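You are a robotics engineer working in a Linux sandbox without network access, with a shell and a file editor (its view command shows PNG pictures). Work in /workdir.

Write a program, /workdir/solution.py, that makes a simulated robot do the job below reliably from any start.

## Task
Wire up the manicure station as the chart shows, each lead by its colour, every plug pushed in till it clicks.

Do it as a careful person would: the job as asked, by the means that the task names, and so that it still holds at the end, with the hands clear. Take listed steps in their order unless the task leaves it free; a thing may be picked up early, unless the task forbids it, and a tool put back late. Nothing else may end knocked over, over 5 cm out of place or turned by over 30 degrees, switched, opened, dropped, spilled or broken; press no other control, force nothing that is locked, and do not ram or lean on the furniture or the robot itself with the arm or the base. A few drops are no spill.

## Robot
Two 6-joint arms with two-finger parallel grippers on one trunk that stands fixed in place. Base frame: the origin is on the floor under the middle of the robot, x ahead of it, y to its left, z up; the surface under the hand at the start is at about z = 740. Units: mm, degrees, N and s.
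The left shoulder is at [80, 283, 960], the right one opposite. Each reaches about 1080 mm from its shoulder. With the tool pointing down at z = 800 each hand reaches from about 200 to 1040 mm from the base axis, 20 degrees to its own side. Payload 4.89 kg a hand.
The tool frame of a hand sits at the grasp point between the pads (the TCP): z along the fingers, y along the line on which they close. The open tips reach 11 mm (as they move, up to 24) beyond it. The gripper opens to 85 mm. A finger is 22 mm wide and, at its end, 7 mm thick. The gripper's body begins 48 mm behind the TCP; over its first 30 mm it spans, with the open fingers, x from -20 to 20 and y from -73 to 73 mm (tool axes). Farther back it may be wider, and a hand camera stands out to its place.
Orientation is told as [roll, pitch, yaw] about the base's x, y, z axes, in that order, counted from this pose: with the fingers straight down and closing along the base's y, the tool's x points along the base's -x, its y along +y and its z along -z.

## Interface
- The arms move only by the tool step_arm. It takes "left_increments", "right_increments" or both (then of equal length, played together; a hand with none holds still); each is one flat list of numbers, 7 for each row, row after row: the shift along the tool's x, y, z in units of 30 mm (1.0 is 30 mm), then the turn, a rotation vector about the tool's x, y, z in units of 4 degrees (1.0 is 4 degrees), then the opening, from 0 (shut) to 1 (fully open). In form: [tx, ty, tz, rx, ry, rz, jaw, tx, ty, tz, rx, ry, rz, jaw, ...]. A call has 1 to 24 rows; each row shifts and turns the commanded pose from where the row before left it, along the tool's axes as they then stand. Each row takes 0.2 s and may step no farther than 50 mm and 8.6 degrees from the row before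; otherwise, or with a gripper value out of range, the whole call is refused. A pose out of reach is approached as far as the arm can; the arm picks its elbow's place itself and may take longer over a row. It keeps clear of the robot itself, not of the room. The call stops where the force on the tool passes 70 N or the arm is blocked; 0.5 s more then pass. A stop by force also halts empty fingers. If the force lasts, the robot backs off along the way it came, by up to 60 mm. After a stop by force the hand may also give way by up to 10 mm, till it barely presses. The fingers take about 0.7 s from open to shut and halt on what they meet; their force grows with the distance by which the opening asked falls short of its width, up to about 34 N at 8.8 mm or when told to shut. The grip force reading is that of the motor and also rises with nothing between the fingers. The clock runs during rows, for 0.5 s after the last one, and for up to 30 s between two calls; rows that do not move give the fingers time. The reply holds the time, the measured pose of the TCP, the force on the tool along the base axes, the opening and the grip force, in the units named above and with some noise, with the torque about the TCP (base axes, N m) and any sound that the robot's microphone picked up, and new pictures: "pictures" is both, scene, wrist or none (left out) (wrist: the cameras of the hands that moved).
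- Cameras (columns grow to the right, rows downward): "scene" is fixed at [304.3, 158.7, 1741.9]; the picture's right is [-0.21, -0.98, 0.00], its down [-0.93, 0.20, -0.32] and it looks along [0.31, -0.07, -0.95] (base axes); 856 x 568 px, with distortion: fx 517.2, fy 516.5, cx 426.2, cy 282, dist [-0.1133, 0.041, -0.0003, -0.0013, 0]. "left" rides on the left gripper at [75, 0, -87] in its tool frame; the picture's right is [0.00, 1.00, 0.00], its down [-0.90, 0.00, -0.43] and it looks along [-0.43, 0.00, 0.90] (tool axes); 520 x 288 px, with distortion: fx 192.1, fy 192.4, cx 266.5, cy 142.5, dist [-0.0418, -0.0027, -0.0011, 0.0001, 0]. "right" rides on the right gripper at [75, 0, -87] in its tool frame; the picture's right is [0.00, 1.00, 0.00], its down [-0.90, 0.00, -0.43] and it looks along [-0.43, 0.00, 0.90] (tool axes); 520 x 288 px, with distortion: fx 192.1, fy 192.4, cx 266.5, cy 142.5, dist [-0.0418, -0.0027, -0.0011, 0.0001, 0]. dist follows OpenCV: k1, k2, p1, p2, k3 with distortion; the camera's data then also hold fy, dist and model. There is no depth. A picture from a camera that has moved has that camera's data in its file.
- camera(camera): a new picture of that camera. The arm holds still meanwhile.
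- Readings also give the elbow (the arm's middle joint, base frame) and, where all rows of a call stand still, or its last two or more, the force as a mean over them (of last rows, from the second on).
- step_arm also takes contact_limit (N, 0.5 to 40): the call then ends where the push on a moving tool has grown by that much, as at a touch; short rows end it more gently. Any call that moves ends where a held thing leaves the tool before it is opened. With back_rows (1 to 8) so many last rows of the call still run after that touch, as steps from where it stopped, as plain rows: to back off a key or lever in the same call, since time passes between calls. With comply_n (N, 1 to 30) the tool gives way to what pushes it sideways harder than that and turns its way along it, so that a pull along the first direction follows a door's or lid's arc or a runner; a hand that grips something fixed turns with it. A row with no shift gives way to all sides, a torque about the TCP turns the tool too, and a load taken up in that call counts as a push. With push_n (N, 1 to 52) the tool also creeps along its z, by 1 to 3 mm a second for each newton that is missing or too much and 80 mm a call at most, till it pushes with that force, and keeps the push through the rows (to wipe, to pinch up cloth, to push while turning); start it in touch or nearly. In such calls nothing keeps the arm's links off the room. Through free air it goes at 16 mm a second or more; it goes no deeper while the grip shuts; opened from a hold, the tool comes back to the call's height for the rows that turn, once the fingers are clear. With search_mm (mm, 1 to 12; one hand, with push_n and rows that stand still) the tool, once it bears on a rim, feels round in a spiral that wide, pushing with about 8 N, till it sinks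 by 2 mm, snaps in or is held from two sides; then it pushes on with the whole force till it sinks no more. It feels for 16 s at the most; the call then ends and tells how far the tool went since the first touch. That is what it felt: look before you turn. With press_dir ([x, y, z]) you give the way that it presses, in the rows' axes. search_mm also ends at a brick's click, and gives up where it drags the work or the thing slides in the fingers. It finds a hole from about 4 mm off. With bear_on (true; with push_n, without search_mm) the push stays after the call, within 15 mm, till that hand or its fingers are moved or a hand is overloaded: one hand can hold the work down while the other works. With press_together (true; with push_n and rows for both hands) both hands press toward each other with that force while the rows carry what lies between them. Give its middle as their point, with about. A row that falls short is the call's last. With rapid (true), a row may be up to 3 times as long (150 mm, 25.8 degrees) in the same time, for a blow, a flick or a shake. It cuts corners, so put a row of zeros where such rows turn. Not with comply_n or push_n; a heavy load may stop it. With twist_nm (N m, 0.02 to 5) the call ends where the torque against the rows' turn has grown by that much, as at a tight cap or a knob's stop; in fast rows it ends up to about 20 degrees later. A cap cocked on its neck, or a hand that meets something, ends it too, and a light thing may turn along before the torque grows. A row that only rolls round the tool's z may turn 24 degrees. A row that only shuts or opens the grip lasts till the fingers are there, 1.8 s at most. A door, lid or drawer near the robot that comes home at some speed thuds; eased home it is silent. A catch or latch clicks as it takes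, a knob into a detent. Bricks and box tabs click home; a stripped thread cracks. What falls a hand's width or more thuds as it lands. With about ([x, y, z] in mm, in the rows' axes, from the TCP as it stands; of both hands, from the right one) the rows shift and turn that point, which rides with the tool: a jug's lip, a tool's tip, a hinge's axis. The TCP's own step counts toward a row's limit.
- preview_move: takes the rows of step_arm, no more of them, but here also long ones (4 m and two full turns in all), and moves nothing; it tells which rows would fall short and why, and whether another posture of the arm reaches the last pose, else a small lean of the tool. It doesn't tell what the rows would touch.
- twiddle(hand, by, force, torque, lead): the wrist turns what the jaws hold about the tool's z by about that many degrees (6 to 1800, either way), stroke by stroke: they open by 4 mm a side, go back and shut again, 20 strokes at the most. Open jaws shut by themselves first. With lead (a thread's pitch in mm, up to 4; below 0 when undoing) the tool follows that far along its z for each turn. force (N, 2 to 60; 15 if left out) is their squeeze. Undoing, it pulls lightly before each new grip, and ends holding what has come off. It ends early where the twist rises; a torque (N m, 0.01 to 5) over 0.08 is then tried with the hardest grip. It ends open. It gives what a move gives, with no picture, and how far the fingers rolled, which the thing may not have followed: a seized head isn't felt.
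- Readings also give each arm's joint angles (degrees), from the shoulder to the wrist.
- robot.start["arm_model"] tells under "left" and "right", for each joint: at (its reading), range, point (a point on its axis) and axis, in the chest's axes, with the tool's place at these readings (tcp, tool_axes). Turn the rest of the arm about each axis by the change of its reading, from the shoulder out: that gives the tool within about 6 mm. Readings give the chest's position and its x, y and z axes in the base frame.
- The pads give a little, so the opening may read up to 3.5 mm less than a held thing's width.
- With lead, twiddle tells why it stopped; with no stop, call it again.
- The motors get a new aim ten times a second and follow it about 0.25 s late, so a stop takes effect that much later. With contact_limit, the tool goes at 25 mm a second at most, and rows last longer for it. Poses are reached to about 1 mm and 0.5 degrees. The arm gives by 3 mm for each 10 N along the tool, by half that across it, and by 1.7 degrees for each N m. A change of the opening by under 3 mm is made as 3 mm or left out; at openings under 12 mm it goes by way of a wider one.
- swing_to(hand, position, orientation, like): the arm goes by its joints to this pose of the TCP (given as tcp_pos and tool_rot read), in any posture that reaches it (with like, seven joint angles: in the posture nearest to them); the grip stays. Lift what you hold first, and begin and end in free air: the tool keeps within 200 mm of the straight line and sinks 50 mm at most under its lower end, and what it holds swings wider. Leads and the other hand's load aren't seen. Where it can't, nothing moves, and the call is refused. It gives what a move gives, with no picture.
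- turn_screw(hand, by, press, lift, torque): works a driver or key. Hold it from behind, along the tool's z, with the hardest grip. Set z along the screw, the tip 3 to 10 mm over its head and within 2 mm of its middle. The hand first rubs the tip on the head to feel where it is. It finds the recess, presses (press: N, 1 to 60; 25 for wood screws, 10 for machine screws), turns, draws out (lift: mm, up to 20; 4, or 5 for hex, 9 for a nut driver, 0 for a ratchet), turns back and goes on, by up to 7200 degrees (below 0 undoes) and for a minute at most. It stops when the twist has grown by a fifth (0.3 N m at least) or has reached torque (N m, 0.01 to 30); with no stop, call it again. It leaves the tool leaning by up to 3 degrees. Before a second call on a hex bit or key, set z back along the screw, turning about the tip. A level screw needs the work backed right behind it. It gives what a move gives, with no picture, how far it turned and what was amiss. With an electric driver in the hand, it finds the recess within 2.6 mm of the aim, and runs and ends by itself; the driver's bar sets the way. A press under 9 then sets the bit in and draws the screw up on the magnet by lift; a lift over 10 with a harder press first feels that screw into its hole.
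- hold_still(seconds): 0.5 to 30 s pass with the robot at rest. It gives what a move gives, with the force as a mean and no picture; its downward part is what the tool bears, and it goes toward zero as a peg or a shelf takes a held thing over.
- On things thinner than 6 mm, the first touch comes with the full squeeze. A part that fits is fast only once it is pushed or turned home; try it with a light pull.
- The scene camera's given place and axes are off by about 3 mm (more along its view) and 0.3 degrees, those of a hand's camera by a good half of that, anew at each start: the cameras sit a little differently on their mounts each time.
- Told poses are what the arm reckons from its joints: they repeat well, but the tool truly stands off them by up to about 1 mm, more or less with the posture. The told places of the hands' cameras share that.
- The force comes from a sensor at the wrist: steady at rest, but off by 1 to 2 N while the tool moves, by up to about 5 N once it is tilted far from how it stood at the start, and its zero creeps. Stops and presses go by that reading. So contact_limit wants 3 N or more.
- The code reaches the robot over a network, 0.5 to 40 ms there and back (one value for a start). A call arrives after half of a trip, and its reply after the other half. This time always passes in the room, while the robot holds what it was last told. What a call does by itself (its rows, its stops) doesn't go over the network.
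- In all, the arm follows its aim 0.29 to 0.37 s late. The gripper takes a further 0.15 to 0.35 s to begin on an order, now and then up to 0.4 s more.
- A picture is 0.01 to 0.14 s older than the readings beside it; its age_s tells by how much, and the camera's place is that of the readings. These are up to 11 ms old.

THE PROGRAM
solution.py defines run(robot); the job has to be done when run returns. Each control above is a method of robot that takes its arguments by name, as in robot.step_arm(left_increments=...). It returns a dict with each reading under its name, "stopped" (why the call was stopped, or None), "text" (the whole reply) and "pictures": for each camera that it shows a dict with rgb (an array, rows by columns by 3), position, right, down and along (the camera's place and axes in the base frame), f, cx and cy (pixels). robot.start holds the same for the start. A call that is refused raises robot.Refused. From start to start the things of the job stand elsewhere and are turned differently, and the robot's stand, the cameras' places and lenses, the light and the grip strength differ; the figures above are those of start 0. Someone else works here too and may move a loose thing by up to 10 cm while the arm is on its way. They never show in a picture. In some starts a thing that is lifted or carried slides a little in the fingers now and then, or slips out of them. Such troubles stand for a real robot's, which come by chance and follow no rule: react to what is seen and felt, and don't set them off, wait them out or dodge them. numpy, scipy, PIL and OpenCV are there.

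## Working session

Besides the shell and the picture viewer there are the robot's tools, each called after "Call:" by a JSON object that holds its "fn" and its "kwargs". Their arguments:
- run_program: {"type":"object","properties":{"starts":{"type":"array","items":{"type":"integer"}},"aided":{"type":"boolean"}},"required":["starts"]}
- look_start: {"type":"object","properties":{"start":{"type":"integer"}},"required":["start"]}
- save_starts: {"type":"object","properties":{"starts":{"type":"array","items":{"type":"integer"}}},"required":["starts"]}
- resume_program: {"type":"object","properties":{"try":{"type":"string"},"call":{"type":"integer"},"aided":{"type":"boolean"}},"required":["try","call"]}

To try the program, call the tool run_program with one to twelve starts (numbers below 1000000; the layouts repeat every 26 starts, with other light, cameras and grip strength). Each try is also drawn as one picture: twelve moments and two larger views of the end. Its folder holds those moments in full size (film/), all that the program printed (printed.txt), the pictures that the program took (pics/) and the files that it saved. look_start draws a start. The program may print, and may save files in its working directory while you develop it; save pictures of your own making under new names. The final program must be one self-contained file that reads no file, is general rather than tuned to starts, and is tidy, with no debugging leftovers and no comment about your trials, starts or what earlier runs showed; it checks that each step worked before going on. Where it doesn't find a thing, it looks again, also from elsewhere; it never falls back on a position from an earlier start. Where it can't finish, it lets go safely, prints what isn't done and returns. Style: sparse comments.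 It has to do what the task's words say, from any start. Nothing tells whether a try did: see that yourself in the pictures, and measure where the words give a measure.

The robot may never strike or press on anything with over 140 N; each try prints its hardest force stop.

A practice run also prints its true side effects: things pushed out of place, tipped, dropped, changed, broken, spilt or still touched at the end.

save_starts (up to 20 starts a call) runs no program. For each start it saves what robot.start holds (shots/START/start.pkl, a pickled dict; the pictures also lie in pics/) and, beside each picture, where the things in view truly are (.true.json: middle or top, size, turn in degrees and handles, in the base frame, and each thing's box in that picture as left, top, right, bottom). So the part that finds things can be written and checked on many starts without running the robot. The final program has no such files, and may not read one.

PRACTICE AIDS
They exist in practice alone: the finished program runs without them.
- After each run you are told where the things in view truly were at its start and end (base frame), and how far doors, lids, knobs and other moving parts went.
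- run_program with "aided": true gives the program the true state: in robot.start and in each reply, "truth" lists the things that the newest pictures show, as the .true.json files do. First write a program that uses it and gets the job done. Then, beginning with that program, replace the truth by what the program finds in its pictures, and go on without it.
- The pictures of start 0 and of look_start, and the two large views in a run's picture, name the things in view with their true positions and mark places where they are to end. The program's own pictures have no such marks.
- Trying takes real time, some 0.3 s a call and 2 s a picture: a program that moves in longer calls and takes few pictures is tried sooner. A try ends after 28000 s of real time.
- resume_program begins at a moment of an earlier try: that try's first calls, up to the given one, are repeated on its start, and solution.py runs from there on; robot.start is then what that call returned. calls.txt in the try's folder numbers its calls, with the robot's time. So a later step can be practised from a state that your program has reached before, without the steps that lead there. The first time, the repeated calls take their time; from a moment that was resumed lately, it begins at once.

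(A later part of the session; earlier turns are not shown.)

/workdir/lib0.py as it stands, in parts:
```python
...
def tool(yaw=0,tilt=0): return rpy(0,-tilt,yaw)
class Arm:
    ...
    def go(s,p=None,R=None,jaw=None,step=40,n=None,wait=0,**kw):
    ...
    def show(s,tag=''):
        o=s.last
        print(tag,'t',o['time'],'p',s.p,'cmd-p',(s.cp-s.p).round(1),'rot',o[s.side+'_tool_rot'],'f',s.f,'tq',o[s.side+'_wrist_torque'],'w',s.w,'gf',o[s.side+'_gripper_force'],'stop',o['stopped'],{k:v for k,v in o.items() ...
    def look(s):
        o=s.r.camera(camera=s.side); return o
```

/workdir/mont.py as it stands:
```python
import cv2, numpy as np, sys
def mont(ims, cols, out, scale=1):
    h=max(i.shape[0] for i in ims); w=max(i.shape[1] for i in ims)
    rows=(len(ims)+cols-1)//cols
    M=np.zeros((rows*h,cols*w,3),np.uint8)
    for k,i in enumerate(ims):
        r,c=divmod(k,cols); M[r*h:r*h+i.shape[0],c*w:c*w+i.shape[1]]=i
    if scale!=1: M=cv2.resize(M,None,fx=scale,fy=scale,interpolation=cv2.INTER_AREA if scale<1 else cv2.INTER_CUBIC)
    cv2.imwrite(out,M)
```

```bash
cd /workdir; grep -v '^    ' runs/006_start0/printed.txt | sed 's/ stop None {}//' | cut -c1-170; python3 -c "
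from mont import *
import glob
fs=sorted(f for f in glob.glob('runs/006_start0/pics/*.png') if 'scene' not in f and '000' not in f.split('/')[-1])
print([f[-14:] for f in fs])
ims=[cv2.imread(f)[::-1,::-1][:,110:400] for f in fs]
mont(ims,6,'v/a.png',1)"
```

```text
down t 4.1 p [ 632.3 -168.3  767.3] cmd-p [-0.6  0.4 -0.1] rot [-0.1, -15.1, -9.2] f [-0.7 -0.2  0.4] tq [0.03, -0.06, 0.04] w 34.4 gf 0.1
shut t 5.4 p [ 632.3 -168.4  767.3] cmd-p [-0.6  0.5 -0.1] rot [-0.1, -15.1, -9.2] f [-0.5 -0.2  0.5] tq [0.02, -0.05, 0.03] w 12.8 gf 33.6
up t 6.3 p [ 632.1 -168.3  807.1] cmd-p [-0.4  0.4  0.1] rot [-0.1, -15.1, -9.2] f [-0.6  0.2 -0.8] tq [-0.03, -0.09, 0.0] w 12.8 gf 33.9
pre t 9.2 p [ 680.2 -209.2  788.8] cmd-p [-0.   0.1 -0.1] rot [-0.1, -15.0, -5.9] f [-0.5  0.7 -0.3] tq [-0.09, -0.04, -0.02] w 12.8 gf 33.9
0 s=-2.4 t 10.1 p [ 681.7 -209.6  788.6] cmd-p [-0.5  0.4  0.1] rot [-0.1, -15.0, -5.9] f [-0.9  0.1 -0.5] tq [-0.01, -0.11, 0.01] w 12.8 gf 34.1
time: 10.1
left_tcp_pos: [580.3, 361.6, 1076.0]
left_tool_rot: [0.0, 0.0, 0.0]
left_wrist_force: [0.6, -0.4, 0.6]
left_wrist_torque: [0.07, 0.09, 0.0]
left_grip_width: 85.2
left_gripper_force: 0.0
left_joint angles: [-8.4, 2.7, 0.0, 97.1, 99.8, 90.0, -8.4]
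left_elbow: [80.8, 415.9, 1384.9]
right_tcp_pos: [681.7, -209.6, 788.6]
right_tool_rot: [-0.1, -15.0, -5.9]
right_wrist_force: [-0.9, 0.1, -0.5]
right_wrist_torque: [-0.01, -0.11, 0.01]
right_grip_width: 12.8
right_gripper_force: 34.1
right_joint angles: [8.3, 35.5, 0.0, 106.5, 156.5, 93.7, 13.8]
right_elbow: [302.9, -376.9, 1306.0]
right joints allow a turn about the tool's z of: [160.0, -180.0]
chest position: [-0.1, 0.0, 959.9]
chest axes: [[1.0, 0.0, 0.0], [0.0, 1.0, 0.0], [0.0, 0.0, 1.0]] dict_keys(['stopped', 'text', 'time', 'left_tcp_pos', 'left_tool_rot', 'left_wrist_force', 'left_wrist_tor
1 s=-1.4 t 11.0 p [ 682.7 -209.7  788.6] cmd-p [-0.6  0.4  0.1] rot [-0.1, -15.0, -5.9] f [-0.7  0.7 -0.5] tq [-0.09, -0.09, -0.01] w 12.8 gf 34.0
2 s=-0.2 t 11.9 p [ 684.  -208.9  788.3] cmd-p [-0.9 -0.5  0.4] rot [-0.1, -15.0, -5.9] f [-0.8  0.3 -0.3] tq [-0.04, -0.09, 0.01] w 12.8 gf 33.4
3 s=0.3 t 12.8 p [ 684.5 -209.   788.5] cmd-p [-0.4 -0.5  0.2] rot [-0.1, -15.0, -5.9] f [-1.4  0.8  0.3] tq [-0.08, -0.13, 0.01] w 12.8 gf 33.8
4 s=0.5 t 13.6 p [ 684.7 -209.   788.9] cmd-p [ 0.4 -0.6 -0.2] rot [-0.1, -15.0, -5.9] f [-3.7  0.9  1. ] tq [-0.06, -0.09, 0.01] w 12.8 gf 34.2
5 s=1.5 t 14.5 p [ 685.7 -209.   789.6] cmd-p [ 0.4 -0.7 -0.9] rot [0.0, -15.0, -5.9] f [-5.5  1.6  1.7] tq [-0.06, -0.11, 0.03] w 12.8 gf 33.5
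6 s=1.5 t 15.4 p [ 685.7 -209.   789.6] cmd-p [ 1.4 -0.8 -0.9] rot [-0.1, -15.0, -5.9] f [-7.8  1.3  2.8] tq [-0.06, -0.11, 0.01] w 12.8 gf 34.0
7 s=1.5 t 16.2 p [ 685.7 -209.   789.7] cmd-p [ 2.4 -0.9 -1. ] rot [-0.1, -14.8, -5.9] f [-10.9   1.4   3.6] tq [-0.06, -0.1, 0.0] w 12.8 gf 33.3
8 s=5.2 t 17.1 p [ 689.4 -209.3  789.8] cmd-p [-0.3 -0.7 -1.1] rot [0.0, -15.3, -5.8] f [-1.6  2.1  2.2] tq [0.01, -0.23, 0.09] w 13.2 gf 34.1
9 s=6.5 t 18.0 p [ 690.7 -209.5  789.8] cmd-p [-0.6 -0.6 -1.1] rot [0.0, -15.2, -5.8] f [-2.8  2.6  3.1] tq [0.04, -0.22, 0.13] w 13.2 gf 34.2
10 s=7.6 t 18.9 p [ 691.8 -209.6  789.8] cmd-p [-0.7 -0.6 -1.1] rot [0.0, -15.2, -5.9] f [-2.1  1.2  2.6] tq [0.03, -0.22, 0.08] w 13.2 gf 33.5
11 s=9.6 t 19.8 p [ 693.8 -209.7  790. ] cmd-p [-0.7 -0.7 -1.3] rot [0.0, -15.2, -5.9] f [-2.6  1.9  2.6] tq [-0.02, -0.21, 0.07] w 13.2 gf 33.7
12 s=10.6 t 20.6 p [ 694.8 -209.8  789.8] cmd-p [ 0.3 -0.9 -1.1] rot [-0.1, -15.1, -5.9] f [-3.9  1.8  3.2] tq [-0.03, -0.14, 0.05] w 13.2 gf 33.9
13 s=12.0 t 21.5 p [ 696.2 -209.9  790.1] cmd-p [ 0.9 -1.  -1.4] rot [-0.1, -15.0, -5.9] f [-5.7  2.   3.7] tq [-0.02, -0.09, 0.03] w 13.2 gf 33.7
14 s=14.0 t 22.4 p [ 698.2 -210.   789.9] cmd-p [ 0.9 -1.1 -1.2] rot [0.0, -15.1, -5.9] f [-6.1  1.9  5.2] tq [0.0, -0.17, 0.03] w 13.2 gf 34.2
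15 s=15.4 t 23.2 p [ 699.6 -210.2  789.9] cmd-p [ 1.4 -1.1 -1.2] rot [-0.1, -15.0, -5.9] f [-5.7  1.7  3.6] tq [-0.01, -0.17, 0.03] w 13.2 gf 33.9
16 s=17.2 t 24.1 p [ 701.4 -210.3  790.2] cmd-p [ 1.6 -1.2 -1.5] rot [-0.1, -14.9, -5.9] f [-7.   2.2  3.2] tq [-0.05, -0.03, -0.01] w 13.2 gf 33.6
17 s=18.2 t 25.0 p [ 702.4 -210.3  790.1] cmd-p [ 2.6 -1.4 -1.4] rot [-0.1, -14.8, -6.0] f [-11.    2.1   5.6] tq [-0.04, -0.1, -0.06] w 13.2 gf 34.1
18 s=20.1 t 25.9 p [ 704.2 -211.   789.7] cmd-p [ 2.8 -0.9 -1. ] rot [-0.1, -14.6, -5.9] f [-7.7  0.9  1.5] tq [-0.12, 0.12, -0.03] w 13.2 gf 34.0
19 s=21.5 t 26.8 p [ 705.5 -211.6  789.7] cmd-p [ 3.5 -0.5 -1. ] rot [-0.1, -14.4, -5.9] f [-11.9   1.1   4.5] tq [-0.06, 0.07, 0.02] w 13.2 gf 33.5
20 s=23.8 t 27.6 p [ 707.8 -212.   789.8] cmd-p [ 3.2 -0.3 -1.1] rot [-0.3, -14.4, -5.8] f [-12.   -0.9   4.6] tq [-0.09, 0.1, 0.04] w 13.2 gf 34.4
21 s=26.3 t 28.5 p [ 710.3 -212.5  789.5] cmd-p [ 2.7 -0.  -0.8] rot [-0.3, -14.3, -5.8] f [-10.3  -0.9   4.6] tq [-0.07, 0.24, 0.07] w 13.2 gf 34.0
22 s=26.4 t 29.4 p [ 710.4 -212.5  789.5] cmd-p [ 4.6 -0.2 -0.8] rot [-0.3, -14.2, -5.8] f [-16.3  -0.7   5.7] tq [-0.1, 0.16, 0.07] w 13.2 gf 34.3
23 s=27.3 t 30.2 p [ 711.2 -213.1  789.6] cmd-p [ 5.8  0.1 -0.9] rot [-0.4, -14.0, -5.6] f [-19.9  -2.3   6.1] tq [-0.12, 0.33, 0.15] w 13.2 gf 33.7
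24 s=28.2 t 31.1 p [ 712.  -214.   789.8] cmd-p [ 6.9  0.8 -1.1] rot [-0.6, -13.7, -5.6] f [-24.   -3.9   8.2] tq [-0.15, 0.54, 0.2] w 13.2 gf 33.3
25 s=28.6 t 32.0 p [ 712.4 -214.3  789.8] cmd-p [ 8.5  0.9 -1.1] rot [-0.7, -13.5, -5.5] f [-27.9  -5.5   8.6] tq [-0.21, 0.34, 0.18] w 13.2 gf 33.7
26 s=29.6 t 32.9 p [ 713.3 -215.   790.1] cmd-p [ 9.6  1.4 -1.4] rot [-0.7, -13.3, -5.4] f [-31.7  -7.4   9.6] tq [-0.2, 0.53, 0.21] w 13.2 gf 33.9
27 s=30.4 t 33.8 p [ 714.  -216.1  790.1] cmd-p [10.9  2.3 -1.4] rot [-0.9, -13.1, -5.2] f [-36.2  -8.9   9.7] tq [-0.26, 0.57, 0.31] w 13.2 gf 34.0
28 s=34.9 t 34.6 p [ 718.4 -217.3  788.9] cmd-p [ 8.5  3.3 -0.2] rot [-1.1, -13.4, -4.8] f [-32.9 -11.1  10.7] tq [-0.3, 0.53, 0.38] w 13.2 gf 33.0
29 s=35.0 t 35.5 p [ 718.5 -217.4  788.9] cmd-p [10.4  3.2 -0.2] rot [-1.1, -13.4, -4.9] f [-35.  -12.1   7. ] tq [-0.35, 0.45, 0.46] w 13.2 gf 33.9
30 s=35.6 t 36.4 p [ 719.1 -217.8  789. ] cmd-p [11.8  3.4 -0.3] rot [-1.1, -13.1, -4.9] f [-39.2 -12.9   8.2] tq [-0.31, 0.56, 0.48] w 13.6 gf 34.0
31 s=40.8 t 37.2 p [ 724.2 -218.2  788.2] cmd-p [8.7 3.6 0.5] rot [-1.0, -13.4, -4.9] f [-27.4 -12.3   5.4] tq [-0.21, 0.49, 0.5] w 13.6 gf 33.9
32 s=40.8 t 38.2 p [ 724.2 -218.2  788.2] cmd-p [10.7  3.4  0.5] rot [-1.0, -13.4, -4.9] f [-34.5 -12.7   7.8] tq [-0.24, 0.5, 0.5] w 13.6 gf 33.9
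33 s=41.4 t 39.0 p [ 724.8 -219.1  788. ] cmd-p [12.   4.1  0.7] rot [-1.1, -13.1, -4.9] f [-38.3 -13.2   8.3] tq [-0.25, 0.59, 0.51] w 13.6 gf 33.6
34 s=46.5 t 39.9 p [ 729.8 -219.8  787.6] cmd-p [9.  4.5 1.1] rot [-1.0, -13.3, -5.1] f [-29.3 -13.6   4.3] tq [-0.28, 0.47, 0.4] w 13.6 gf 34.0
35 s=46.5 t 40.8 p [ 729.8 -219.8  787.6] cmd-p [11.   4.3  1.1] rot [-1.1, -13.2, -5.1] f [-35.3 -14.3   6. ] tq [-0.29, 0.45, 0.4] w 13.6 gf 33.7
36 s=48.9 t 41.6 p [ 732.2 -220.4  787.3] cmd-p [10.6  4.7  1.4] rot [-1.1, -13.1, -5.0] f [-33.8 -14.9   6.9] tq [-0.28, 0.57, 0.47] w 13.6 gf 34.3
37 s=49.2 t 42.5 p [ 732.4 -220.7  787.3] cmd-p [12.4  4.8  1.4] rot [-1.1, -13.0, -5.0] f [-38.  -15.6   7.2] tq [-0.24, 0.6, 0.51] w 13.6 gf 33.6
38 s=50.1 t 43.4 p [ 733.3 -221.4  787.7] cmd-p [13.5  5.3  1. ] rot [-1.2, -12.8, -4.8] f [-42.4 -18.1   7.7] tq [-0.26, 0.68, 0.61] w 13.6 gf 33.7
39 s=51.1 t 44.2 p [ 734.1 -222.7  787.6] cmd-p [14.7  6.4  1.1] rot [-1.3, -12.6, -4.6] f [-46.6 -20.4   8.3] tq [-0.3, 0.75, 0.74] w 13.6 gf 33.1
40 s=51.2 t 45.2 p [ 734.2 -222.7  787.6] cmd-p [16.6  6.2  1.1] rot [-1.3, -12.5, -4.6] f [-52.7 -20.9   9.4] tq [-0.31, 0.73, 0.71] w 13.6 gf 33.9
more s=51.2 t 46.1 p [ 734.2 -222.7  787.6] cmd-p [17.6  6.1  1.1] rot [-1.3, -12.4, -4.6] f [-55.6 -20.8   9.7] tq [-0.29, 0.76, 0.71] w 13.6 gf 33.8
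more s=51.3 t 47.0 p [ 734.3 -222.7  787.7] cmd-p [18.5  6.   1. ] rot [-1.3, -12.2, -4.6] f [-58.5 -20.6  10.1] tq [-0.29, 0.79, 0.72] w 13.6 gf 33.5
more s=51.3 t 47.8 p [ 734.3 -222.7  787.7] cmd-p [19.5  5.9  1. ] rot [-1.3, -12.1, -4.6] f [-61.5 -20.5  10.8] tq [-0.27, 0.83, 0.71] w 13.6 gf 33.9
relax t 48.7 p [ 734.1 -222.7  787.5] cmd-p [10.9  6.8  1.2] rot [-1.4, -12.7, -4.5] f [-32.6 -19.8   5.2] tq [-0.38, 0.85, 0.78] w 13.6 gf 33.8
open t 50.4 p [ 736.1 -217.   784.5] cmd-p [8.9 1.1 4.2] rot [-0.6, -13.4, -5.7] f [-26.7  -4.2  -2.1] tq [-0.03, 0.36, 0.19] w 31.6 gf 0.8
down t 58.2 p [555.3 358.1 766. ] cmd-p [0.4 0.7 0.5] rot [0.0, -15.0, 11.9] f [0.9 0.1 0.8] tq [-0.02, 0.15, -0.02] w 34.4 gf 0.0
shut t 59.5 p [555.3 358.1 766.2] cmd-p [0.4 0.7 0.3] rot [0.0, -15.0, 11.9] f [1.  0.  0.8] tq [-0.01, 0.14, -0.02] w 12.8 gf 33.3
up t 60.4 p [555.  358.3 806. ] cmd-p [0.7 0.5 0.5] rot [0.0, -14.9, 11.9] f [ 0.7  0.4 -0.7] tq [-0.05, 0.08, -0.05] w 12.8 gf 33.9
pre t 65.7 p [712.2 244.9 788.8] cmd-p [ 0.2  0.4 -0.3] rot [0.0, -15.2, 0.0] f [0.4 0.  0. ] tq [0.0, 0.08, -0.04] w 12.8 gf 33.5
0 s=-3.3 t 66.6 p [713.1 244.7 788.9] cmd-p [ 0.3  0.6 -0.4] rot [0.0, -15.2, 0.0] f [ 0.1 -0.3  0.4] tq [0.04, 0.05, -0.04] w 12.8 gf 33.8
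time: 66.6
left_tcp_pos: [713.1, 244.7, 788.9]
left_tool_rot: [0.0, -15.2, 0.0]
left_wrist_force: [0.1, -0.3, 0.4]
left_wrist_torque: [0.04, 0.05, -0.04]
left_grip_width: 12.8
left_gripper_force: 33.8
left_joint angles: [4.0, 37.0, 0.0, 103.7, 155.8, 91.0, 3.8]
left_elbow: [314.0, 395.0, 1300.1]
right_tcp_pos: [724.9, -213.3, 848.6]
right_tool_rot: [0.0, -14.9, -5.8]
right_wrist_force: [-0.7, 0.0, -0.2]
right_wrist_torque: [0.02, -0.08, 0.02]
right_grip_width: 29.6
right_gripper_force: 0.1
right_joint angles: [7.3, 33.3, 0.0, 97.8, 145.6, 93.3, 12.8]
right_elbow: [290.1, -383.1, 1314.8]
left joints allow a turn about the tool's z of: [170.0, -170.0]
chest position: [-0.1, -0.0, 959.9]
chest axes: [[1.0, 0.0, 0.0], [0.0, 1.0, 0.0], [0.0, 0.0, 1.0]] dict_keys(['stopped', 'text', 'time', 'left_tcp_pos', 'left_tool_rot', 'left_wrist_force', 'left_wrist_tor
1 s=-2.5 t 67.5 p [713.9 244.4 788.7] cmd-p [ 0.5  0.9 -0.2] rot [0.0, -15.2, 0.0] f [ 0.4 -0.1  0.2] tq [0.01, 0.08, -0.05] w 12.8 gf 33.6
2 s=-1.3 t 68.3 p [715.1 245.2 788.8] cmd-p [ 0.3  0.1 -0.3] rot [0.0, -15.2, 0.0] f [0.6 0.  0.2] tq [0.02, 0.11, -0.05] w 12.8 gf 33.6
3 s=-0.2 t 69.2 p [716.2 244.9 789.2] cmd-p [ 0.2  0.4 -0.7] rot [0.0, -15.2, 0.0] f [-0.2  0.3  0.1] tq [-0.03, 0.04, -0.07] w 12.8 gf 33.9
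4 s=0.6 t 70.1 p [717.  245.1 789.2] cmd-p [ 0.4  0.2 -0.7] rot [0.0, -15.3, 0.0] f [0.1 1.8 1.7] tq [-0.07, 0.03, -0.03] w 12.8 gf 33.7
5 s=1.1 t 71.0 p [717.5 245.  789.2] cmd-p [ 0.9  0.3 -0.7] rot [0.0, -15.3, 0.0] f [-1.   2.2  2.9] tq [-0.09, 0.04, -0.03] w 12.8 gf 33.9
6 s=2.3 t 71.8 p [718.7 245.  789.4] cmd-p [ 0.7  0.3 -0.9] rot [0.0, -15.3, 0.1] f [-1.1  1.7  3.2] tq [-0.01, 0.0, 0.01] w 12.8 gf 34.1
7 s=2.4 t 72.7 p [718.8 245.  789.4] cmd-p [ 1.6  0.3 -0.9] rot [0.0, -15.3, 0.0] f [-2.4  1.8  3.4] tq [-0.03, 0.0, -0.02] w 12.8 gf 33.7
8 s=3.4 t 73.6 p [719.8 244.9 789.2] cmd-p [ 1.6  0.4 -0.7] rot [0.1, -15.2, 0.1] f [-3.8  2.3  4. ] tq [0.0, 0.03, 0.01] w 12.8 gf 33.8
9 s=3.7 t 74.5 p [720.1 244.9 789.2] cmd-p [ 2.3  0.4 -0.7] rot [0.1, -15.2, 0.1] f [-4.4  2.1  4.5] tq [0.03, 0.04, 0.03] w 12.8 gf 33.9
10 s=4.4 t 75.3 p [720.8 244.9 789.3] cmd-p [ 2.6  0.4 -0.8] rot [0.1, -15.1, 0.1] f [-5.7  2.7  4.8] tq [0.05, 0.07, 0.05] w 12.8 gf 33.5
11 s=5.8 t 76.2 p [722.2 245.  789.4] cmd-p [ 3.2  0.3 -0.9] rot [0.0, -15.0, 0.0] f [-7.6  1.1  5.2] tq [0.03, 0.09, 0.0] w 12.8 gf 34.3
12 s=8.6 t 77.1 p [725.  244.9 789.3] cmd-p [ 2.4  0.4 -0.8] rot [0.0, -15.0, 0.0] f [-7.8  1.6  4.8] tq [0.0, 0.07, -0.01] w 12.8 gf 33.8 stop None {'heard': 'snap'}
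13 s=9.5 t 78.0 p [725.9 245.  789.5] cmd-p [ 3.5  0.3 -1. ] rot [0.0, -14.9, 0.0] f [-9.4  1.   5.1] tq [-0.01, 0.11, -0.02] w 12.8 gf 33.2
14 s=10.7 t 78.8 p [727.1 244.8 789.6] cmd-p [ 4.3  0.5 -1.1] rot [0.0, -14.7, 0.0] f [-12.7   1.5   6.1] tq [0.01, 0.19, -0.03] w 12.8 gf 33.5
15 s=10.8 t 79.7 p [727.2 244.8 789.7] cmd-p [ 6.2  0.5 -1.2] rot [0.1, -14.4, -0.1] f [-17.5   3.    7.8] tq [0.0, 0.29, -0.03] w 12.8 gf 34.1
16 s=11.0 t 80.6 p [727.4 244.8 789.9] cmd-p [ 8.   0.5 -1.4] rot [0.1, -14.1, -0.1] f [-24.4   2.    8.7] tq [0.01, 0.4, -0.02] w 12.8 gf 33.7
17 s=11.0 t 81.5 p [727.4 244.8 789.9] cmd-p [10.   0.5 -1.4] rot [0.1, -14.0, -0.1] f [-30.9   3.5   9.6] tq [0.02, 0.45, -0.02] w 12.8 gf 34.2
18 s=11.0 t 82.3 p [727.4 244.7 789.7] cmd-p [12.   0.6 -1.2] rot [0.2, -13.6, 0.0] f [-36.7   5.2  10.6] tq [0.04, 0.52, 0.01] w 12.8 gf 34.2
19 s=11.2 t 83.2 p [727.6 244.7 789.7] cmd-p [13.8  0.6 -1.2] rot [0.2, -13.3, -0.1] f [-39.8   3.4  11.1] tq [0.02, 0.67, 0.0] w 12.8 gf 33.9
20 s=12.7 t 84.1 p [729.1 244.9 789.6] cmd-p [14.3  0.4 -1.1] rot [0.3, -12.9, -0.2] f [-42.1   4.1  11.1] tq [0.09, 0.85, -0.04] w 13.2 gf 34.8
21 s=14.9 t 85.0 p [731.3 244.9 789. ] cmd-p [14.1  0.4 -0.5] rot [0.2, -12.9, -0.1] f [-42.3   5.3  10.6] tq [0.02, 0.82, 0.01] w 12.8 gf 33.3
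22 s=16.5 t 85.8 p [732.9 244.7 788.7] cmd-p [14.5  0.6 -0.2] rot [0.2, -12.8, -0.1] f [-42.4   5.1   8.9] tq [-0.03, 0.84, 0.0] w 12.8 gf 33.9
23 s=18.3 t 86.7 p [734.7 244.7 788.1] cmd-p [14.7  0.6  0.4] rot [0.2, -12.8, -0.1] f [-42.5   5.3   9.1] tq [0.01, 0.85, -0.02] w 12.8 gf 33.7
24 s=18.4 t 87.6 p [734.8 244.7 788.1] cmd-p [16.6  0.6  0.4] rot [0.3, -12.7, -0.1] f [-48.5   5.9  10.9] tq [0.01, 0.84, 0.0] w 12.8 gf 33.9
25 s=18.5 t 88.5 p [734.9 244.7 788.1] cmd-p [18.5  0.6  0.4] rot [0.2, -12.6, -0.1] f [-54.9   4.9  11.7] tq [0.03, 0.87, 0.02] w 12.8 gf 33.7
more s=18.6 t 89.4 p [735.  244.7 788.2] cmd-p [19.4  0.6  0.3] rot [0.3, -12.5, -0.1] f [-58.6   5.7  12.6] tq [0.03, 0.86, 0.02] w 12.8 gf 34.1
more s=18.6 t 90.3 p [735.  244.7 788.2] cmd-p [20.4  0.6  0.3] rot [0.3, -12.4, -0.1] f [-61.6   6.6  13.2] tq [0.02, 0.91, 0.02] w 12.8 gf 33.1
more s=18.7 t 91.2 p [735.1 244.7 788.2] cmd-p [21.3  0.6  0.3] rot [0.3, -12.3, -0.1] f [-64.8   7.5  13.5] tq [0.02, 0.92, 0.03] w 12.8 gf 33.3
relax t 92.0 p [734.7 244.7 788. ] cmd-p [12.   0.6  0.5] rot [0.2, -13.1, -0.1] f [-33.8   1.8   7.5] tq [0.05, 0.77, 0.0] w 12.8 gf 33.9
open t 94.1 p [734.6 244.7 787.9] cmd-p [12.1  0.6  0.6] rot [0.2, -13.1, 0.0] f [0.4 0.1 0.3] tq [-0.02, 0.07, -0.04] w 30.0 gf 0.0
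['/002_right.png', '/005_right.png', '/008_right.png', '/010_right.png', '/013_right.png', '/015_right.png', '/026_right.png', '/036_right.png', '/046_right.png', '/057_right.png', '/067_right.png', '/069_right.png', '/076_right.png', '/078_right.png', 's/081_left.png', 's/087_left.png', 's/089_left.png', 's/091_left.png', 's/094_left.png', 's/099_left.png', 's/109_left.png', 's/120_left.png', 's/130_left.png', 's/133_left.png', 's/140_left.png', 's/142_left.png', 's/147_left.png']
```

View /workdir/v/a.png

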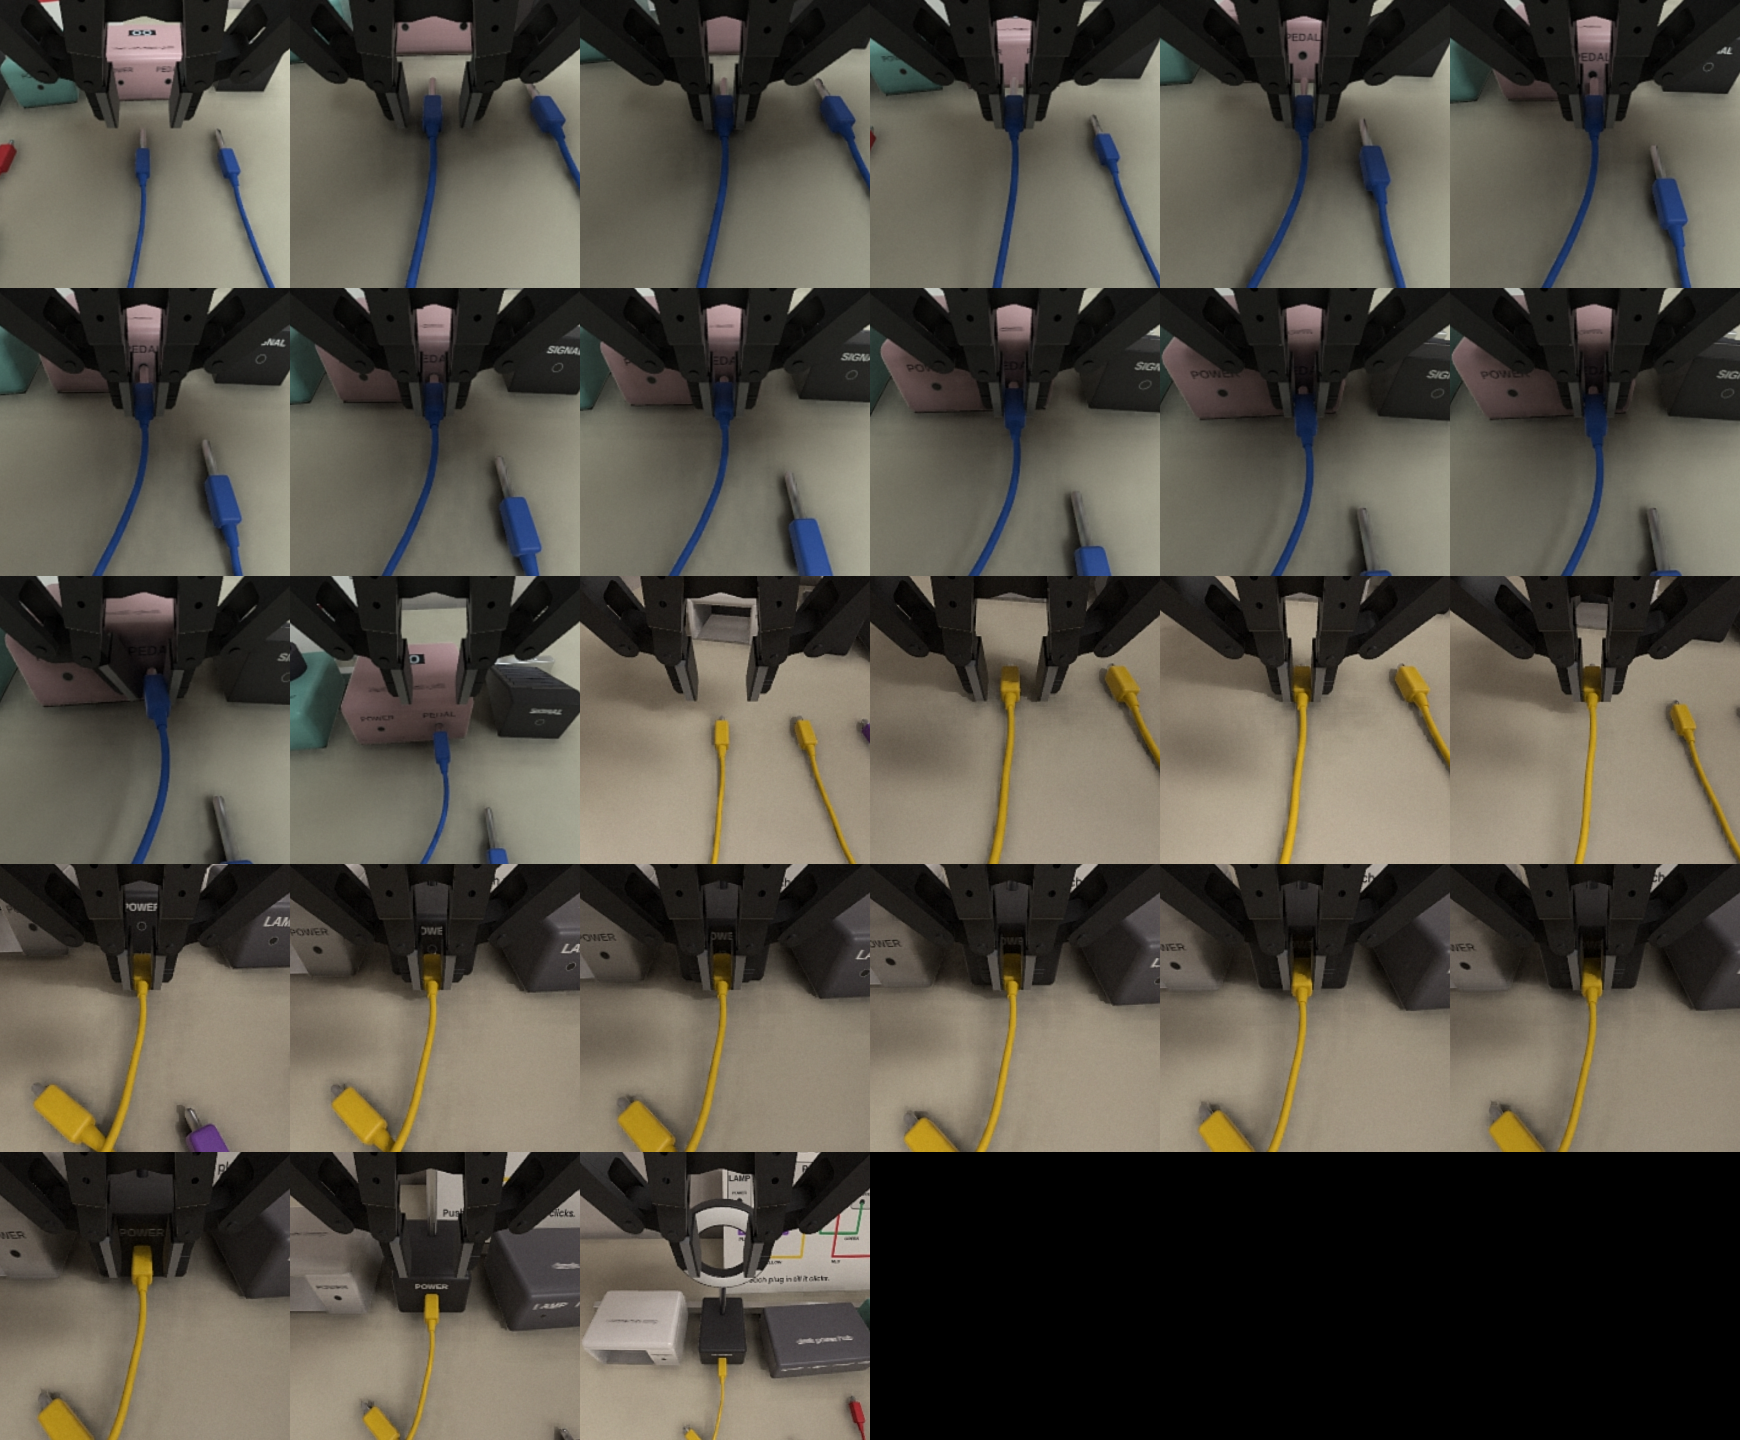

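```bash
cd /workdir; cat > e3.py <<'E'
def run(robot):
    L=Arm(robot,'left'); R=Arm(robot,'right')
    t=[t for t in robot.start['truth'] if 'plug' not in t['name'] and 'lead' not in t['name']][0]
    off={'mini':140,'desk':0,'poli':-315,'dril':-440,'foot':-570}
    o=off.get(t['name'][:4],-170); X=50*np.ceil((t['centre'][0]-8)/50)+5; Y=t['centre'][1]-o
    if t['centre'][0]>970: X=905
    print(t,X,Y); F=X-55
    def shot(A,p,R_,**k):
        A.go(p,R_,wait=1,**k); o=A.look(); A.show()
    for y in (420,260,100): shot(L,[600,y,960],tool(0,10))
    for y in (60+Y-170-60,Y-100,Y,Y+92): shot(L,[F-75,y,822],tool(0,25))
    L.go([560,400,1000],tool(0,0))
    for y in (-380,-220,-60): shot(R,[600,y,960],tool(0,10))
    for y in (Y-200,Y-315,Y-440,Y-570): shot(R,[F-75,y,822],tool(0,25))
E
cat lib0.py e3.py > solution.py
```

```text
(no output)
```

Call:
{"fn": "run_program", "kwargs": {"starts": [1,2,3,4,5,6,7,8,9,10,11,12], "aided": true}}

```text
start 1: the program ran to its end; ended at 27 s after 29 calls; force stops 0; side effects: none; picture: runs/007_start1/film.png
truly, at the start (base frame, mm): purple lead middle [575.0, 114.0, 742.0]; purple plug middle [689.0, 145.0, 746.0], turned -95.0 degrees; purple plug middle [682.0, 65.0, 746.0], turned -95.0 degrees; yellow lead middle [620.0, 403.0, 743.0]; yellow plug middle [735.0, 378.0, 746.0], turned -122.0 degrees; yellow plug middle [693.0, 310.0, 746.0], turned -122.0 degrees; green lead middle [598.0, -84.0, 743.0]; green plug middle [711.0, -49.0, 746.0], turned -92.0 degrees; green plug middle [708.0, -129.0, 746.0], turned -92.0 degrees; red lead middle [666.0, 116.0, 747.0]; red plug middle [754.0, 190.0, 746.0], turned -67.0 degrees; red plug middle [785.0, 117.0, 746.0], turned -67.0 degrees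; blue lead middle [649.0, -296.0, 743.0]; blue plug middle [763.0, -238.0, 746.0], turned -81.0 degrees; blue plug middle [775.0, -317.0, 746.0], turned -81.0 degrees; drill unit middle [884.0, -185.0, 770.0], turned -87.0 degrees
truly, at the end (base frame, mm): purple lead middle [575.0, 114.0, 742.0]; purple plug middle [689.0, 145.0, 746.0], turned -95.0 degrees; purple plug middle [682.0, 65.0, 746.0], turned -95.0 degrees; yellow lead middle [620.0, 403.0, 743.0]; yellow plug middle [735.0, 378.0, 746.0], turned -122.0 degrees; yellow plug middle [693.0, 310.0, 746.0], turned -122.0 degrees; green lead middle [598.0, -84.0, 743.0]; green plug middle [711.0, -49.0, 746.0], turned -92.0 degrees; green plug middle [708.0, -129.0, 746.0], turned -92.0 degrees; red lead middle [666.0, 116.0, 747.0]; red plug middle [754.0, 190.0, 746.0], turned -67.0 degrees; red plug middle [785.0, 117.0, 746.0], turned -67.0 degrees; blue lead middle [649.0, -296.0, 743.0]; blue plug middle [763.0, -238.0, 746.0], turned -81.0 degrees; blue plug middle [775.0, -317.0, 746.0], turned -81.0 degrees; foot pedal middle [892.0, -311.0, 768.0], turned -99.0 degrees
{'name': 'drill unit', 'centre': [884.0, -185.0, 770.0], 'size': [120.0, 110.0, 60.0], 'yaw': -87.0, 'tilt': 0, 'foot_top_z': [740.0, 800.0]} 905.0 255.0
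 t 1.9 p [600.4 420.2 959.9] cmd-p [-0.4 -0.2  0.1] rot [0.0, -10.0, -0.1] f [ 0.9 -0.2 -1. ] tq [0.03, 0.12, 0.02] w 85.1 gf 0.0 stop None {}
 t 3.6 p [599.7 260.4 959.6] cmd-p [ 0.3 -0.4  0.4] rot [0.1, -10.0, -0.1] f [ 0.5  0.  -0.5] tq [0.01, 0.09, 0.02] w 85.1 gf 0.1 stop None {}
 t 5.3 p [599.4  99.6 959.8] cmd-p [0.6 0.4 0.2] rot [0.1, -10.0, -0.2] f [ 1.   0.4 -0.4] tq [-0.05, 0.17, 0.0] w 85.1 gf 0.1 stop None {}
 t 7.5 p [774.5  84.6 821.8] cmd-p [0.5 0.4 0.2] rot [-0.1, -24.8, 0.1] f [ 0.6  0.8 -0.5] tq [-0.09, 0.09, -0.01] w 85.1 gf 0.0 stop None {}
 t 8.8 p [774.7 154.7 821.9] cmd-p [0.3 0.3 0.1] rot [0.0, -25.0, 0.0] f [ 1.7  0.1 -1.3] tq [0.01, 0.18, 0.01] w 85.1 gf 0.1 stop None {}
 t 10.3 p [774.8 255.1 821.4] cmd-p [ 0.2 -0.1  0.6] rot [0.0, -25.0, 0.0] f [ 1.  -0.5 -0.7] tq [0.07, 0.14, 0.05] w 85.1 gf 0.0 stop None {}
 t 11.8 p [775.3 346.7 822. ] cmd-p [-0.3  0.3  0. ] rot [0.0, -25.0, 0.0] f [ 1.3 -0.4 -1.2] tq [0.06, 0.13, 0.06] w 85.1 gf 0.1 stop None {}
 t 16.0 p [ 599.6 -379.6  960.1] cmd-p [ 0.4 -0.4 -0.1] rot [0.1, -10.2, 0.1] f [0.2 0.4 0.3] tq [-0.03, 0.05, 0.01] w 85.1 gf 0.0 stop None {}
 t 17.7 p [ 599.5 -219.4  960. ] cmd-p [ 0.5 -0.6  0. ] rot [0.0, -10.2, 0.1] f [-0.1 -0.4 -0.1] tq [0.08, -0.02, 0.03] w 85.1 gf 0.1 stop None {}
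 t 19.4 p [599.7 -59.4 960. ] cmd-p [ 0.3 -0.6  0. ] rot [0.0, -10.2, 0.1] f [ 0.3 -0.3 -0.2] tq [0.07, 0.04, 0.02] w 85.1 gf 0.0 stop None {}
 t 21.7 p [775.   54.6 821.5] cmd-p [0.  0.4 0.5] rot [-0.1, -24.7, -0.2] f [-0.3 -0.3  0.5] tq [0.04, 0.04, 0.03] w 85.1 gf 0.0 stop None {}
 t 23.4 p [775.1 -59.8 821.9] cmd-p [-0.1 -0.2  0.1] rot [0.0, -24.9, -0.2] f [ 0.2  0.4 -0.1] tq [-0.02, 0.05, 0.02] w 85.1 gf 0.1 stop None {}
 t 25.1 p [ 775.1 -185.3  822. ] cmd-p [-0.1  0.3  0. ] rot [0.1, -24.9, -0.2] f [-0.1  0.4  0.3] tq [-0.02, 0.05, 0.0] w 85.1 gf 0.1 stop None {}
 t 26.8 p [ 774.5 -315.1  821.6] cmd-p [0.5 0.1 0.4] rot [0.0, -24.9, -0.2] f [ 0.1  0.6 -0.3] tq [-0.05, 0.03, -0.02] w 85.1 gf 0.0 stop None {}

start 2: the program ran to its end; ended at 25 s after 29 calls; force stops 0; side effects: none; picture: runs/007_start2/film.png
truly, at the start (base frame, mm): purple lead middle [556.0, 238.0, 743.0]; purple plug middle [661.0, 292.0, 746.0], turned -83.0 degrees; purple plug middle [671.0, 212.0, 746.0], turned -83.0 degrees; yellow lead middle [498.0, 438.0, 743.0]; yellow plug middle [615.0, 453.0, 746.0], turned -103.0 degrees; yellow plug middle [597.0, 375.0, 746.0], turned -103.0 degrees; green lead middle [557.0, -70.0, 743.0]; green plug middle [673.0, -47.0, 746.0], turned -99.0 degrees; green plug middle [661.0, -126.0, 746.0], turned -99.0 degrees; red lead middle [573.0, 98.0, 743.0]; red plug middle [671.0, 163.0, 746.0], turned -76.0 degrees; red plug middle [691.0, 86.0, 746.0], turned -76.0 degrees; blue lead middle [565.0, -256.0, 743.0]; blue plug middle [665.0, -176.0, 746.0], turned -70.0 degrees; blue plug middle [693.0, -251.0, 746.0], turned -70.0 degrees; desk ring light middle [805.0, 295.0, 861.0], turned -90.0 degrees
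truly, at the end (base frame, mm): purple lead middle [556.0, 238.0, 743.0]; purple plug middle [661.0, 292.0, 746.0], turned -83.0 degrees; purple plug middle [671.0, 212.0, 746.0], turned -83.0 degrees; yellow lead middle [498.0, 438.0, 743.0]; yellow plug middle [615.0, 453.0, 746.0], turned -103.0 degrees; yellow plug middle [597.0, 375.0, 746.0], turned -103.0 degrees; green lead middle [557.0, -70.0, 743.0]; green plug middle [673.0, -47.0, 746.0], turned -99.0 degrees; green plug middle [661.0, -126.0, 746.0], turned -99.0 degrees; red lead middle [573.0, 98.0, 743.0]; red plug middle [671.0, 163.0, 746.0], turned -76.0 degrees; red plug middle [691.0, 86.0, 746.0], turned -76.0 degrees; blue lead middle [565.0, -256.0, 743.0]; blue plug middle [665.0, -176.0, 746.0], turned -70.0 degrees; blue plug middle [693.0, -251.0, 746.0], turned -70.0 degrees; foot pedal middle [804.0, -271.0, 768.0], turned -93.0 degrees
{'name': 'desk ring light', 'centre': [805.0, 295.0, 861.0], 'size': [119.0, 110.0, 243.0], 'yaw': -90.0, 'tilt': 0, 'foot_top_z': [740.0, 983.0]} 805.0 295.0
 t 1.4 p [599.9 420.2 960.4] cmd-p [ 0.1 -0.2 -0.4] rot [-0.2, -10.0, 0.0] f [-0.8 -0.9 -0.2] tq [0.13, -0.16, 0.04] w 85.1 gf 0.0 stop None {}
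 t 3.1 p [600.  260.  959.6] cmd-p [0.  0.  0.4] rot [-0.1, -10.0, 0.0] f [ 0.1 -0.6  0.3] tq [0.11, 0.02, 0.02] w 85.1 gf 0.1 stop None {}
 t 4.7 p [600.1 100.  960.2] cmd-p [-0.1  0.  -0.2] rot [-0.1, -10.0, 0.0] f [-0.1  0.8  0.2] tq [-0.1, 0.0, -0.01] w 85.1 gf 0.0 stop None {}
 t 6.4 p [675. 125. 822.] cmd-p [0. 0. 0.] rot [0.0, -25.0, 0.0] f [ 0.3  0.7 -0.3] tq [-0.05, -0.01, -0.03] w 85.1 gf 0.1 stop None {}
 t 7.6 p [674.8 194.8 822.7] cmd-p [ 0.2  0.2 -0.7] rot [0.0, -25.1, 0.0] f [ 0.6 -0.1  0.1] tq [0.05, 0.03, 0.02] w 85.1 gf 0.0 stop None {}
 t 9.1 p [674.3 295.1 821.9] cmd-p [ 0.7 -0.1  0.1] rot [-0.1, -25.1, 0.0] f [-0.1  0.1  0.6] tq [0.02, 0.0, 0.0] w 85.1 gf 0.0 stop None {}
 t 10.5 p [675.  386.6 822. ] cmd-p [0.  0.4 0. ] rot [-0.1, -25.1, 0.0] f [-0.1  0.2  0.1] tq [0.01, -0.05, 0.0] w 85.1 gf 0.1 stop None {}
 t 14.5 p [ 599.4 -380.2  960.3] cmd-p [ 0.6  0.2 -0.3] rot [0.0, -10.2, -0.1] f [-0.6  0.7 -0.6] tq [-0.12, -0.09, -0.02] w 85.1 gf 0.1 stop None {}
 t 16.2 p [ 599.7 -219.6  959.6] cmd-p [ 0.3 -0.4  0.4] rot [-0.1, -10.2, -0.1] f [-0.4 -0.2 -0.5] tq [0.02, -0.05, 0.01] w 85.1 gf 0.1 stop None {}
 t 17.8 p [600.1 -59.3 960.1] cmd-p [-0.1 -0.7 -0.1] rot [-0.1, -10.2, -0.1] f [-0.4 -0.5 -0.7] tq [0.04, -0.05, 0.02] w 85.1 gf 0.1 stop None {}
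 t 19.9 p [674.8  94.8 821.7] cmd-p [0.2 0.2 0.3] rot [-0.1, -24.9, 0.0] f [-1.1 -0.6 -1.2] tq [0.03, -0.19, 0.06] w 85.1 gf 0.0 stop None {}
 t 21.3 p [675.3 -20.1 821.6] cmd-p [-0.3  0.1  0.4] rot [0.1, -25.0, -0.1] f [-1.   0.4 -1.2] tq [-0.06, -0.16, 0.0] w 85.1 gf 0.0 stop None {}
 t 22.9 p [ 675.1 -145.1  821.6] cmd-p [-0.1  0.1  0.4] rot [0.0, -25.0, -0.1] f [-0.7  0.5 -1.3] tq [-0.08, -0.12, -0.01] w 85.1 gf 0.1 stop None {}
 t 24.6 p [ 674.9 -275.2  822.1] cmd-p [ 0.1  0.2 -0.1] rot [0.1, -25.0, -0.1] f [-0.8  0.  -1.1] tq [-0.01, -0.14, 0.03] w 85.1 gf 0.1 stop None {}

start 3: the program crashed; ended at 0 s after 0 calls; force stops 0; side effects: none; picture: runs/007_start3/film.png
truly, at the start (base frame, mm): purple lead middle [657.0, 226.0, 743.0]; purple plug middle [774.0, 210.0, 746.0], turned -117.0 degrees; purple plug middle [737.0, 140.0, 746.0], turned -118.0 degrees; yellow lead middle [632.0, 337.0, 742.0]; yellow plug middle [742.0, 380.0, 746.0], turned -88.0 degrees; yellow plug middle [745.0, 300.0, 746.0], turned -89.0 degrees; green lead middle [676.0, -100.0, 743.0]; green plug middle [772.0, -31.0, 746.0], turned -74.0 degrees; green plug middle [794.0, -107.0, 746.0], turned -74.0 degrees; red lead middle [676.0, 34.0, 743.0]; red plug middle [778.0, 94.0, 746.0], turned -79.0 degrees; red plug middle [792.0, 16.0, 746.0], turned -79.0 degrees; blue lead middle [578.0, -203.0, 738.0]; blue plug middle [703.0, -178.0, 746.0], turned -97.0 degrees; blue plug middle [694.0, -257.0, 746.0], turned -97.0 degrees
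truly, at the end (base frame, mm): purple lead middle [657.0, 226.0, 743.0]; purple plug middle [774.0, 210.0, 746.0], turned -117.0 degrees; purple plug middle [737.0, 140.0, 746.0], turned -118.0 degrees; yellow lead middle [632.0, 337.0, 742.0]; yellow plug middle [742.0, 380.0, 746.0], turned -88.0 degrees; yellow plug middle [745.0, 300.0, 746.0], turned -89.0 degrees; green lead middle [676.0, -100.0, 743.0]; green plug middle [772.0, -31.0, 746.0], turned -74.0 degrees; green plug middle [794.0, -107.0, 746.0], turned -74.0 degrees; red lead middle [676.0, 34.0, 743.0]; red plug middle [778.0, 94.0, 746.0], turned -79.0 degrees; red plug middle [792.0, 16.0, 746.0], turned -79.0 degrees; blue lead middle [578.0, -203.0, 738.0]; blue plug middle [703.0, -178.0, 746.0], turned -97.0 degrees; blue plug middle [694.0, -257.0, 746.0], turned -97.0 degrees
Traceback (most recent call last):
  File "solution.py", line 36, in run
    t=[t for t in robot.start['truth'] if 'plug' not in t['name'] and 'lead' not in t['name']][0]
      ~~~~~~~~~~~~~~~~~~~~~~~~~~~~~~~~~~~~~~~~~~~~~~~~~~~~~~~~~~~~~~~~~~~~~~~~~~~~~~~~~~~~~~~~^^^
IndexError: list index out of range

start 4: the program ran to its end; ended at 26 s after 29 calls; force stops 0; side effects: none; picture: runs/007_start4/film.png
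truly, at the start (base frame, mm): purple lead middle [505.0, 143.0, 744.0]; purple plug middle [617.0, 187.0, 746.0], turned -89.0 degrees; purple plug middle [615.0, 98.0, 747.0], turned -90.0 degrees; yellow lead middle [552.0, 312.0, 743.0]; yellow plug middle [667.0, 343.0, 746.0], turned -95.0 degrees; yellow plug middle [660.0, 263.0, 746.0], turned -95.0 degrees; green lead middle [581.0, -117.0, 743.0]; green plug middle [696.0, -145.0, 746.0], turned -124.0 degrees; green plug middle [652.0, -212.0, 746.0], turned -124.0 degrees; red lead middle [584.0, 67.0, 743.0]; red plug middle [672.0, 148.0, 746.0], turned -70.0 degrees; red plug middle [701.0, 73.0, 746.0], turned -69.0 degrees; blue lead middle [546.0, -305.0, 743.0]; blue plug middle [669.0, -269.0, 746.0], turned -92.0 degrees; blue plug middle [667.0, -349.0, 746.0], turned -92.0 degrees; mini curing lamp middle [789.0, 338.0, 778.0], turned -90.0 degrees
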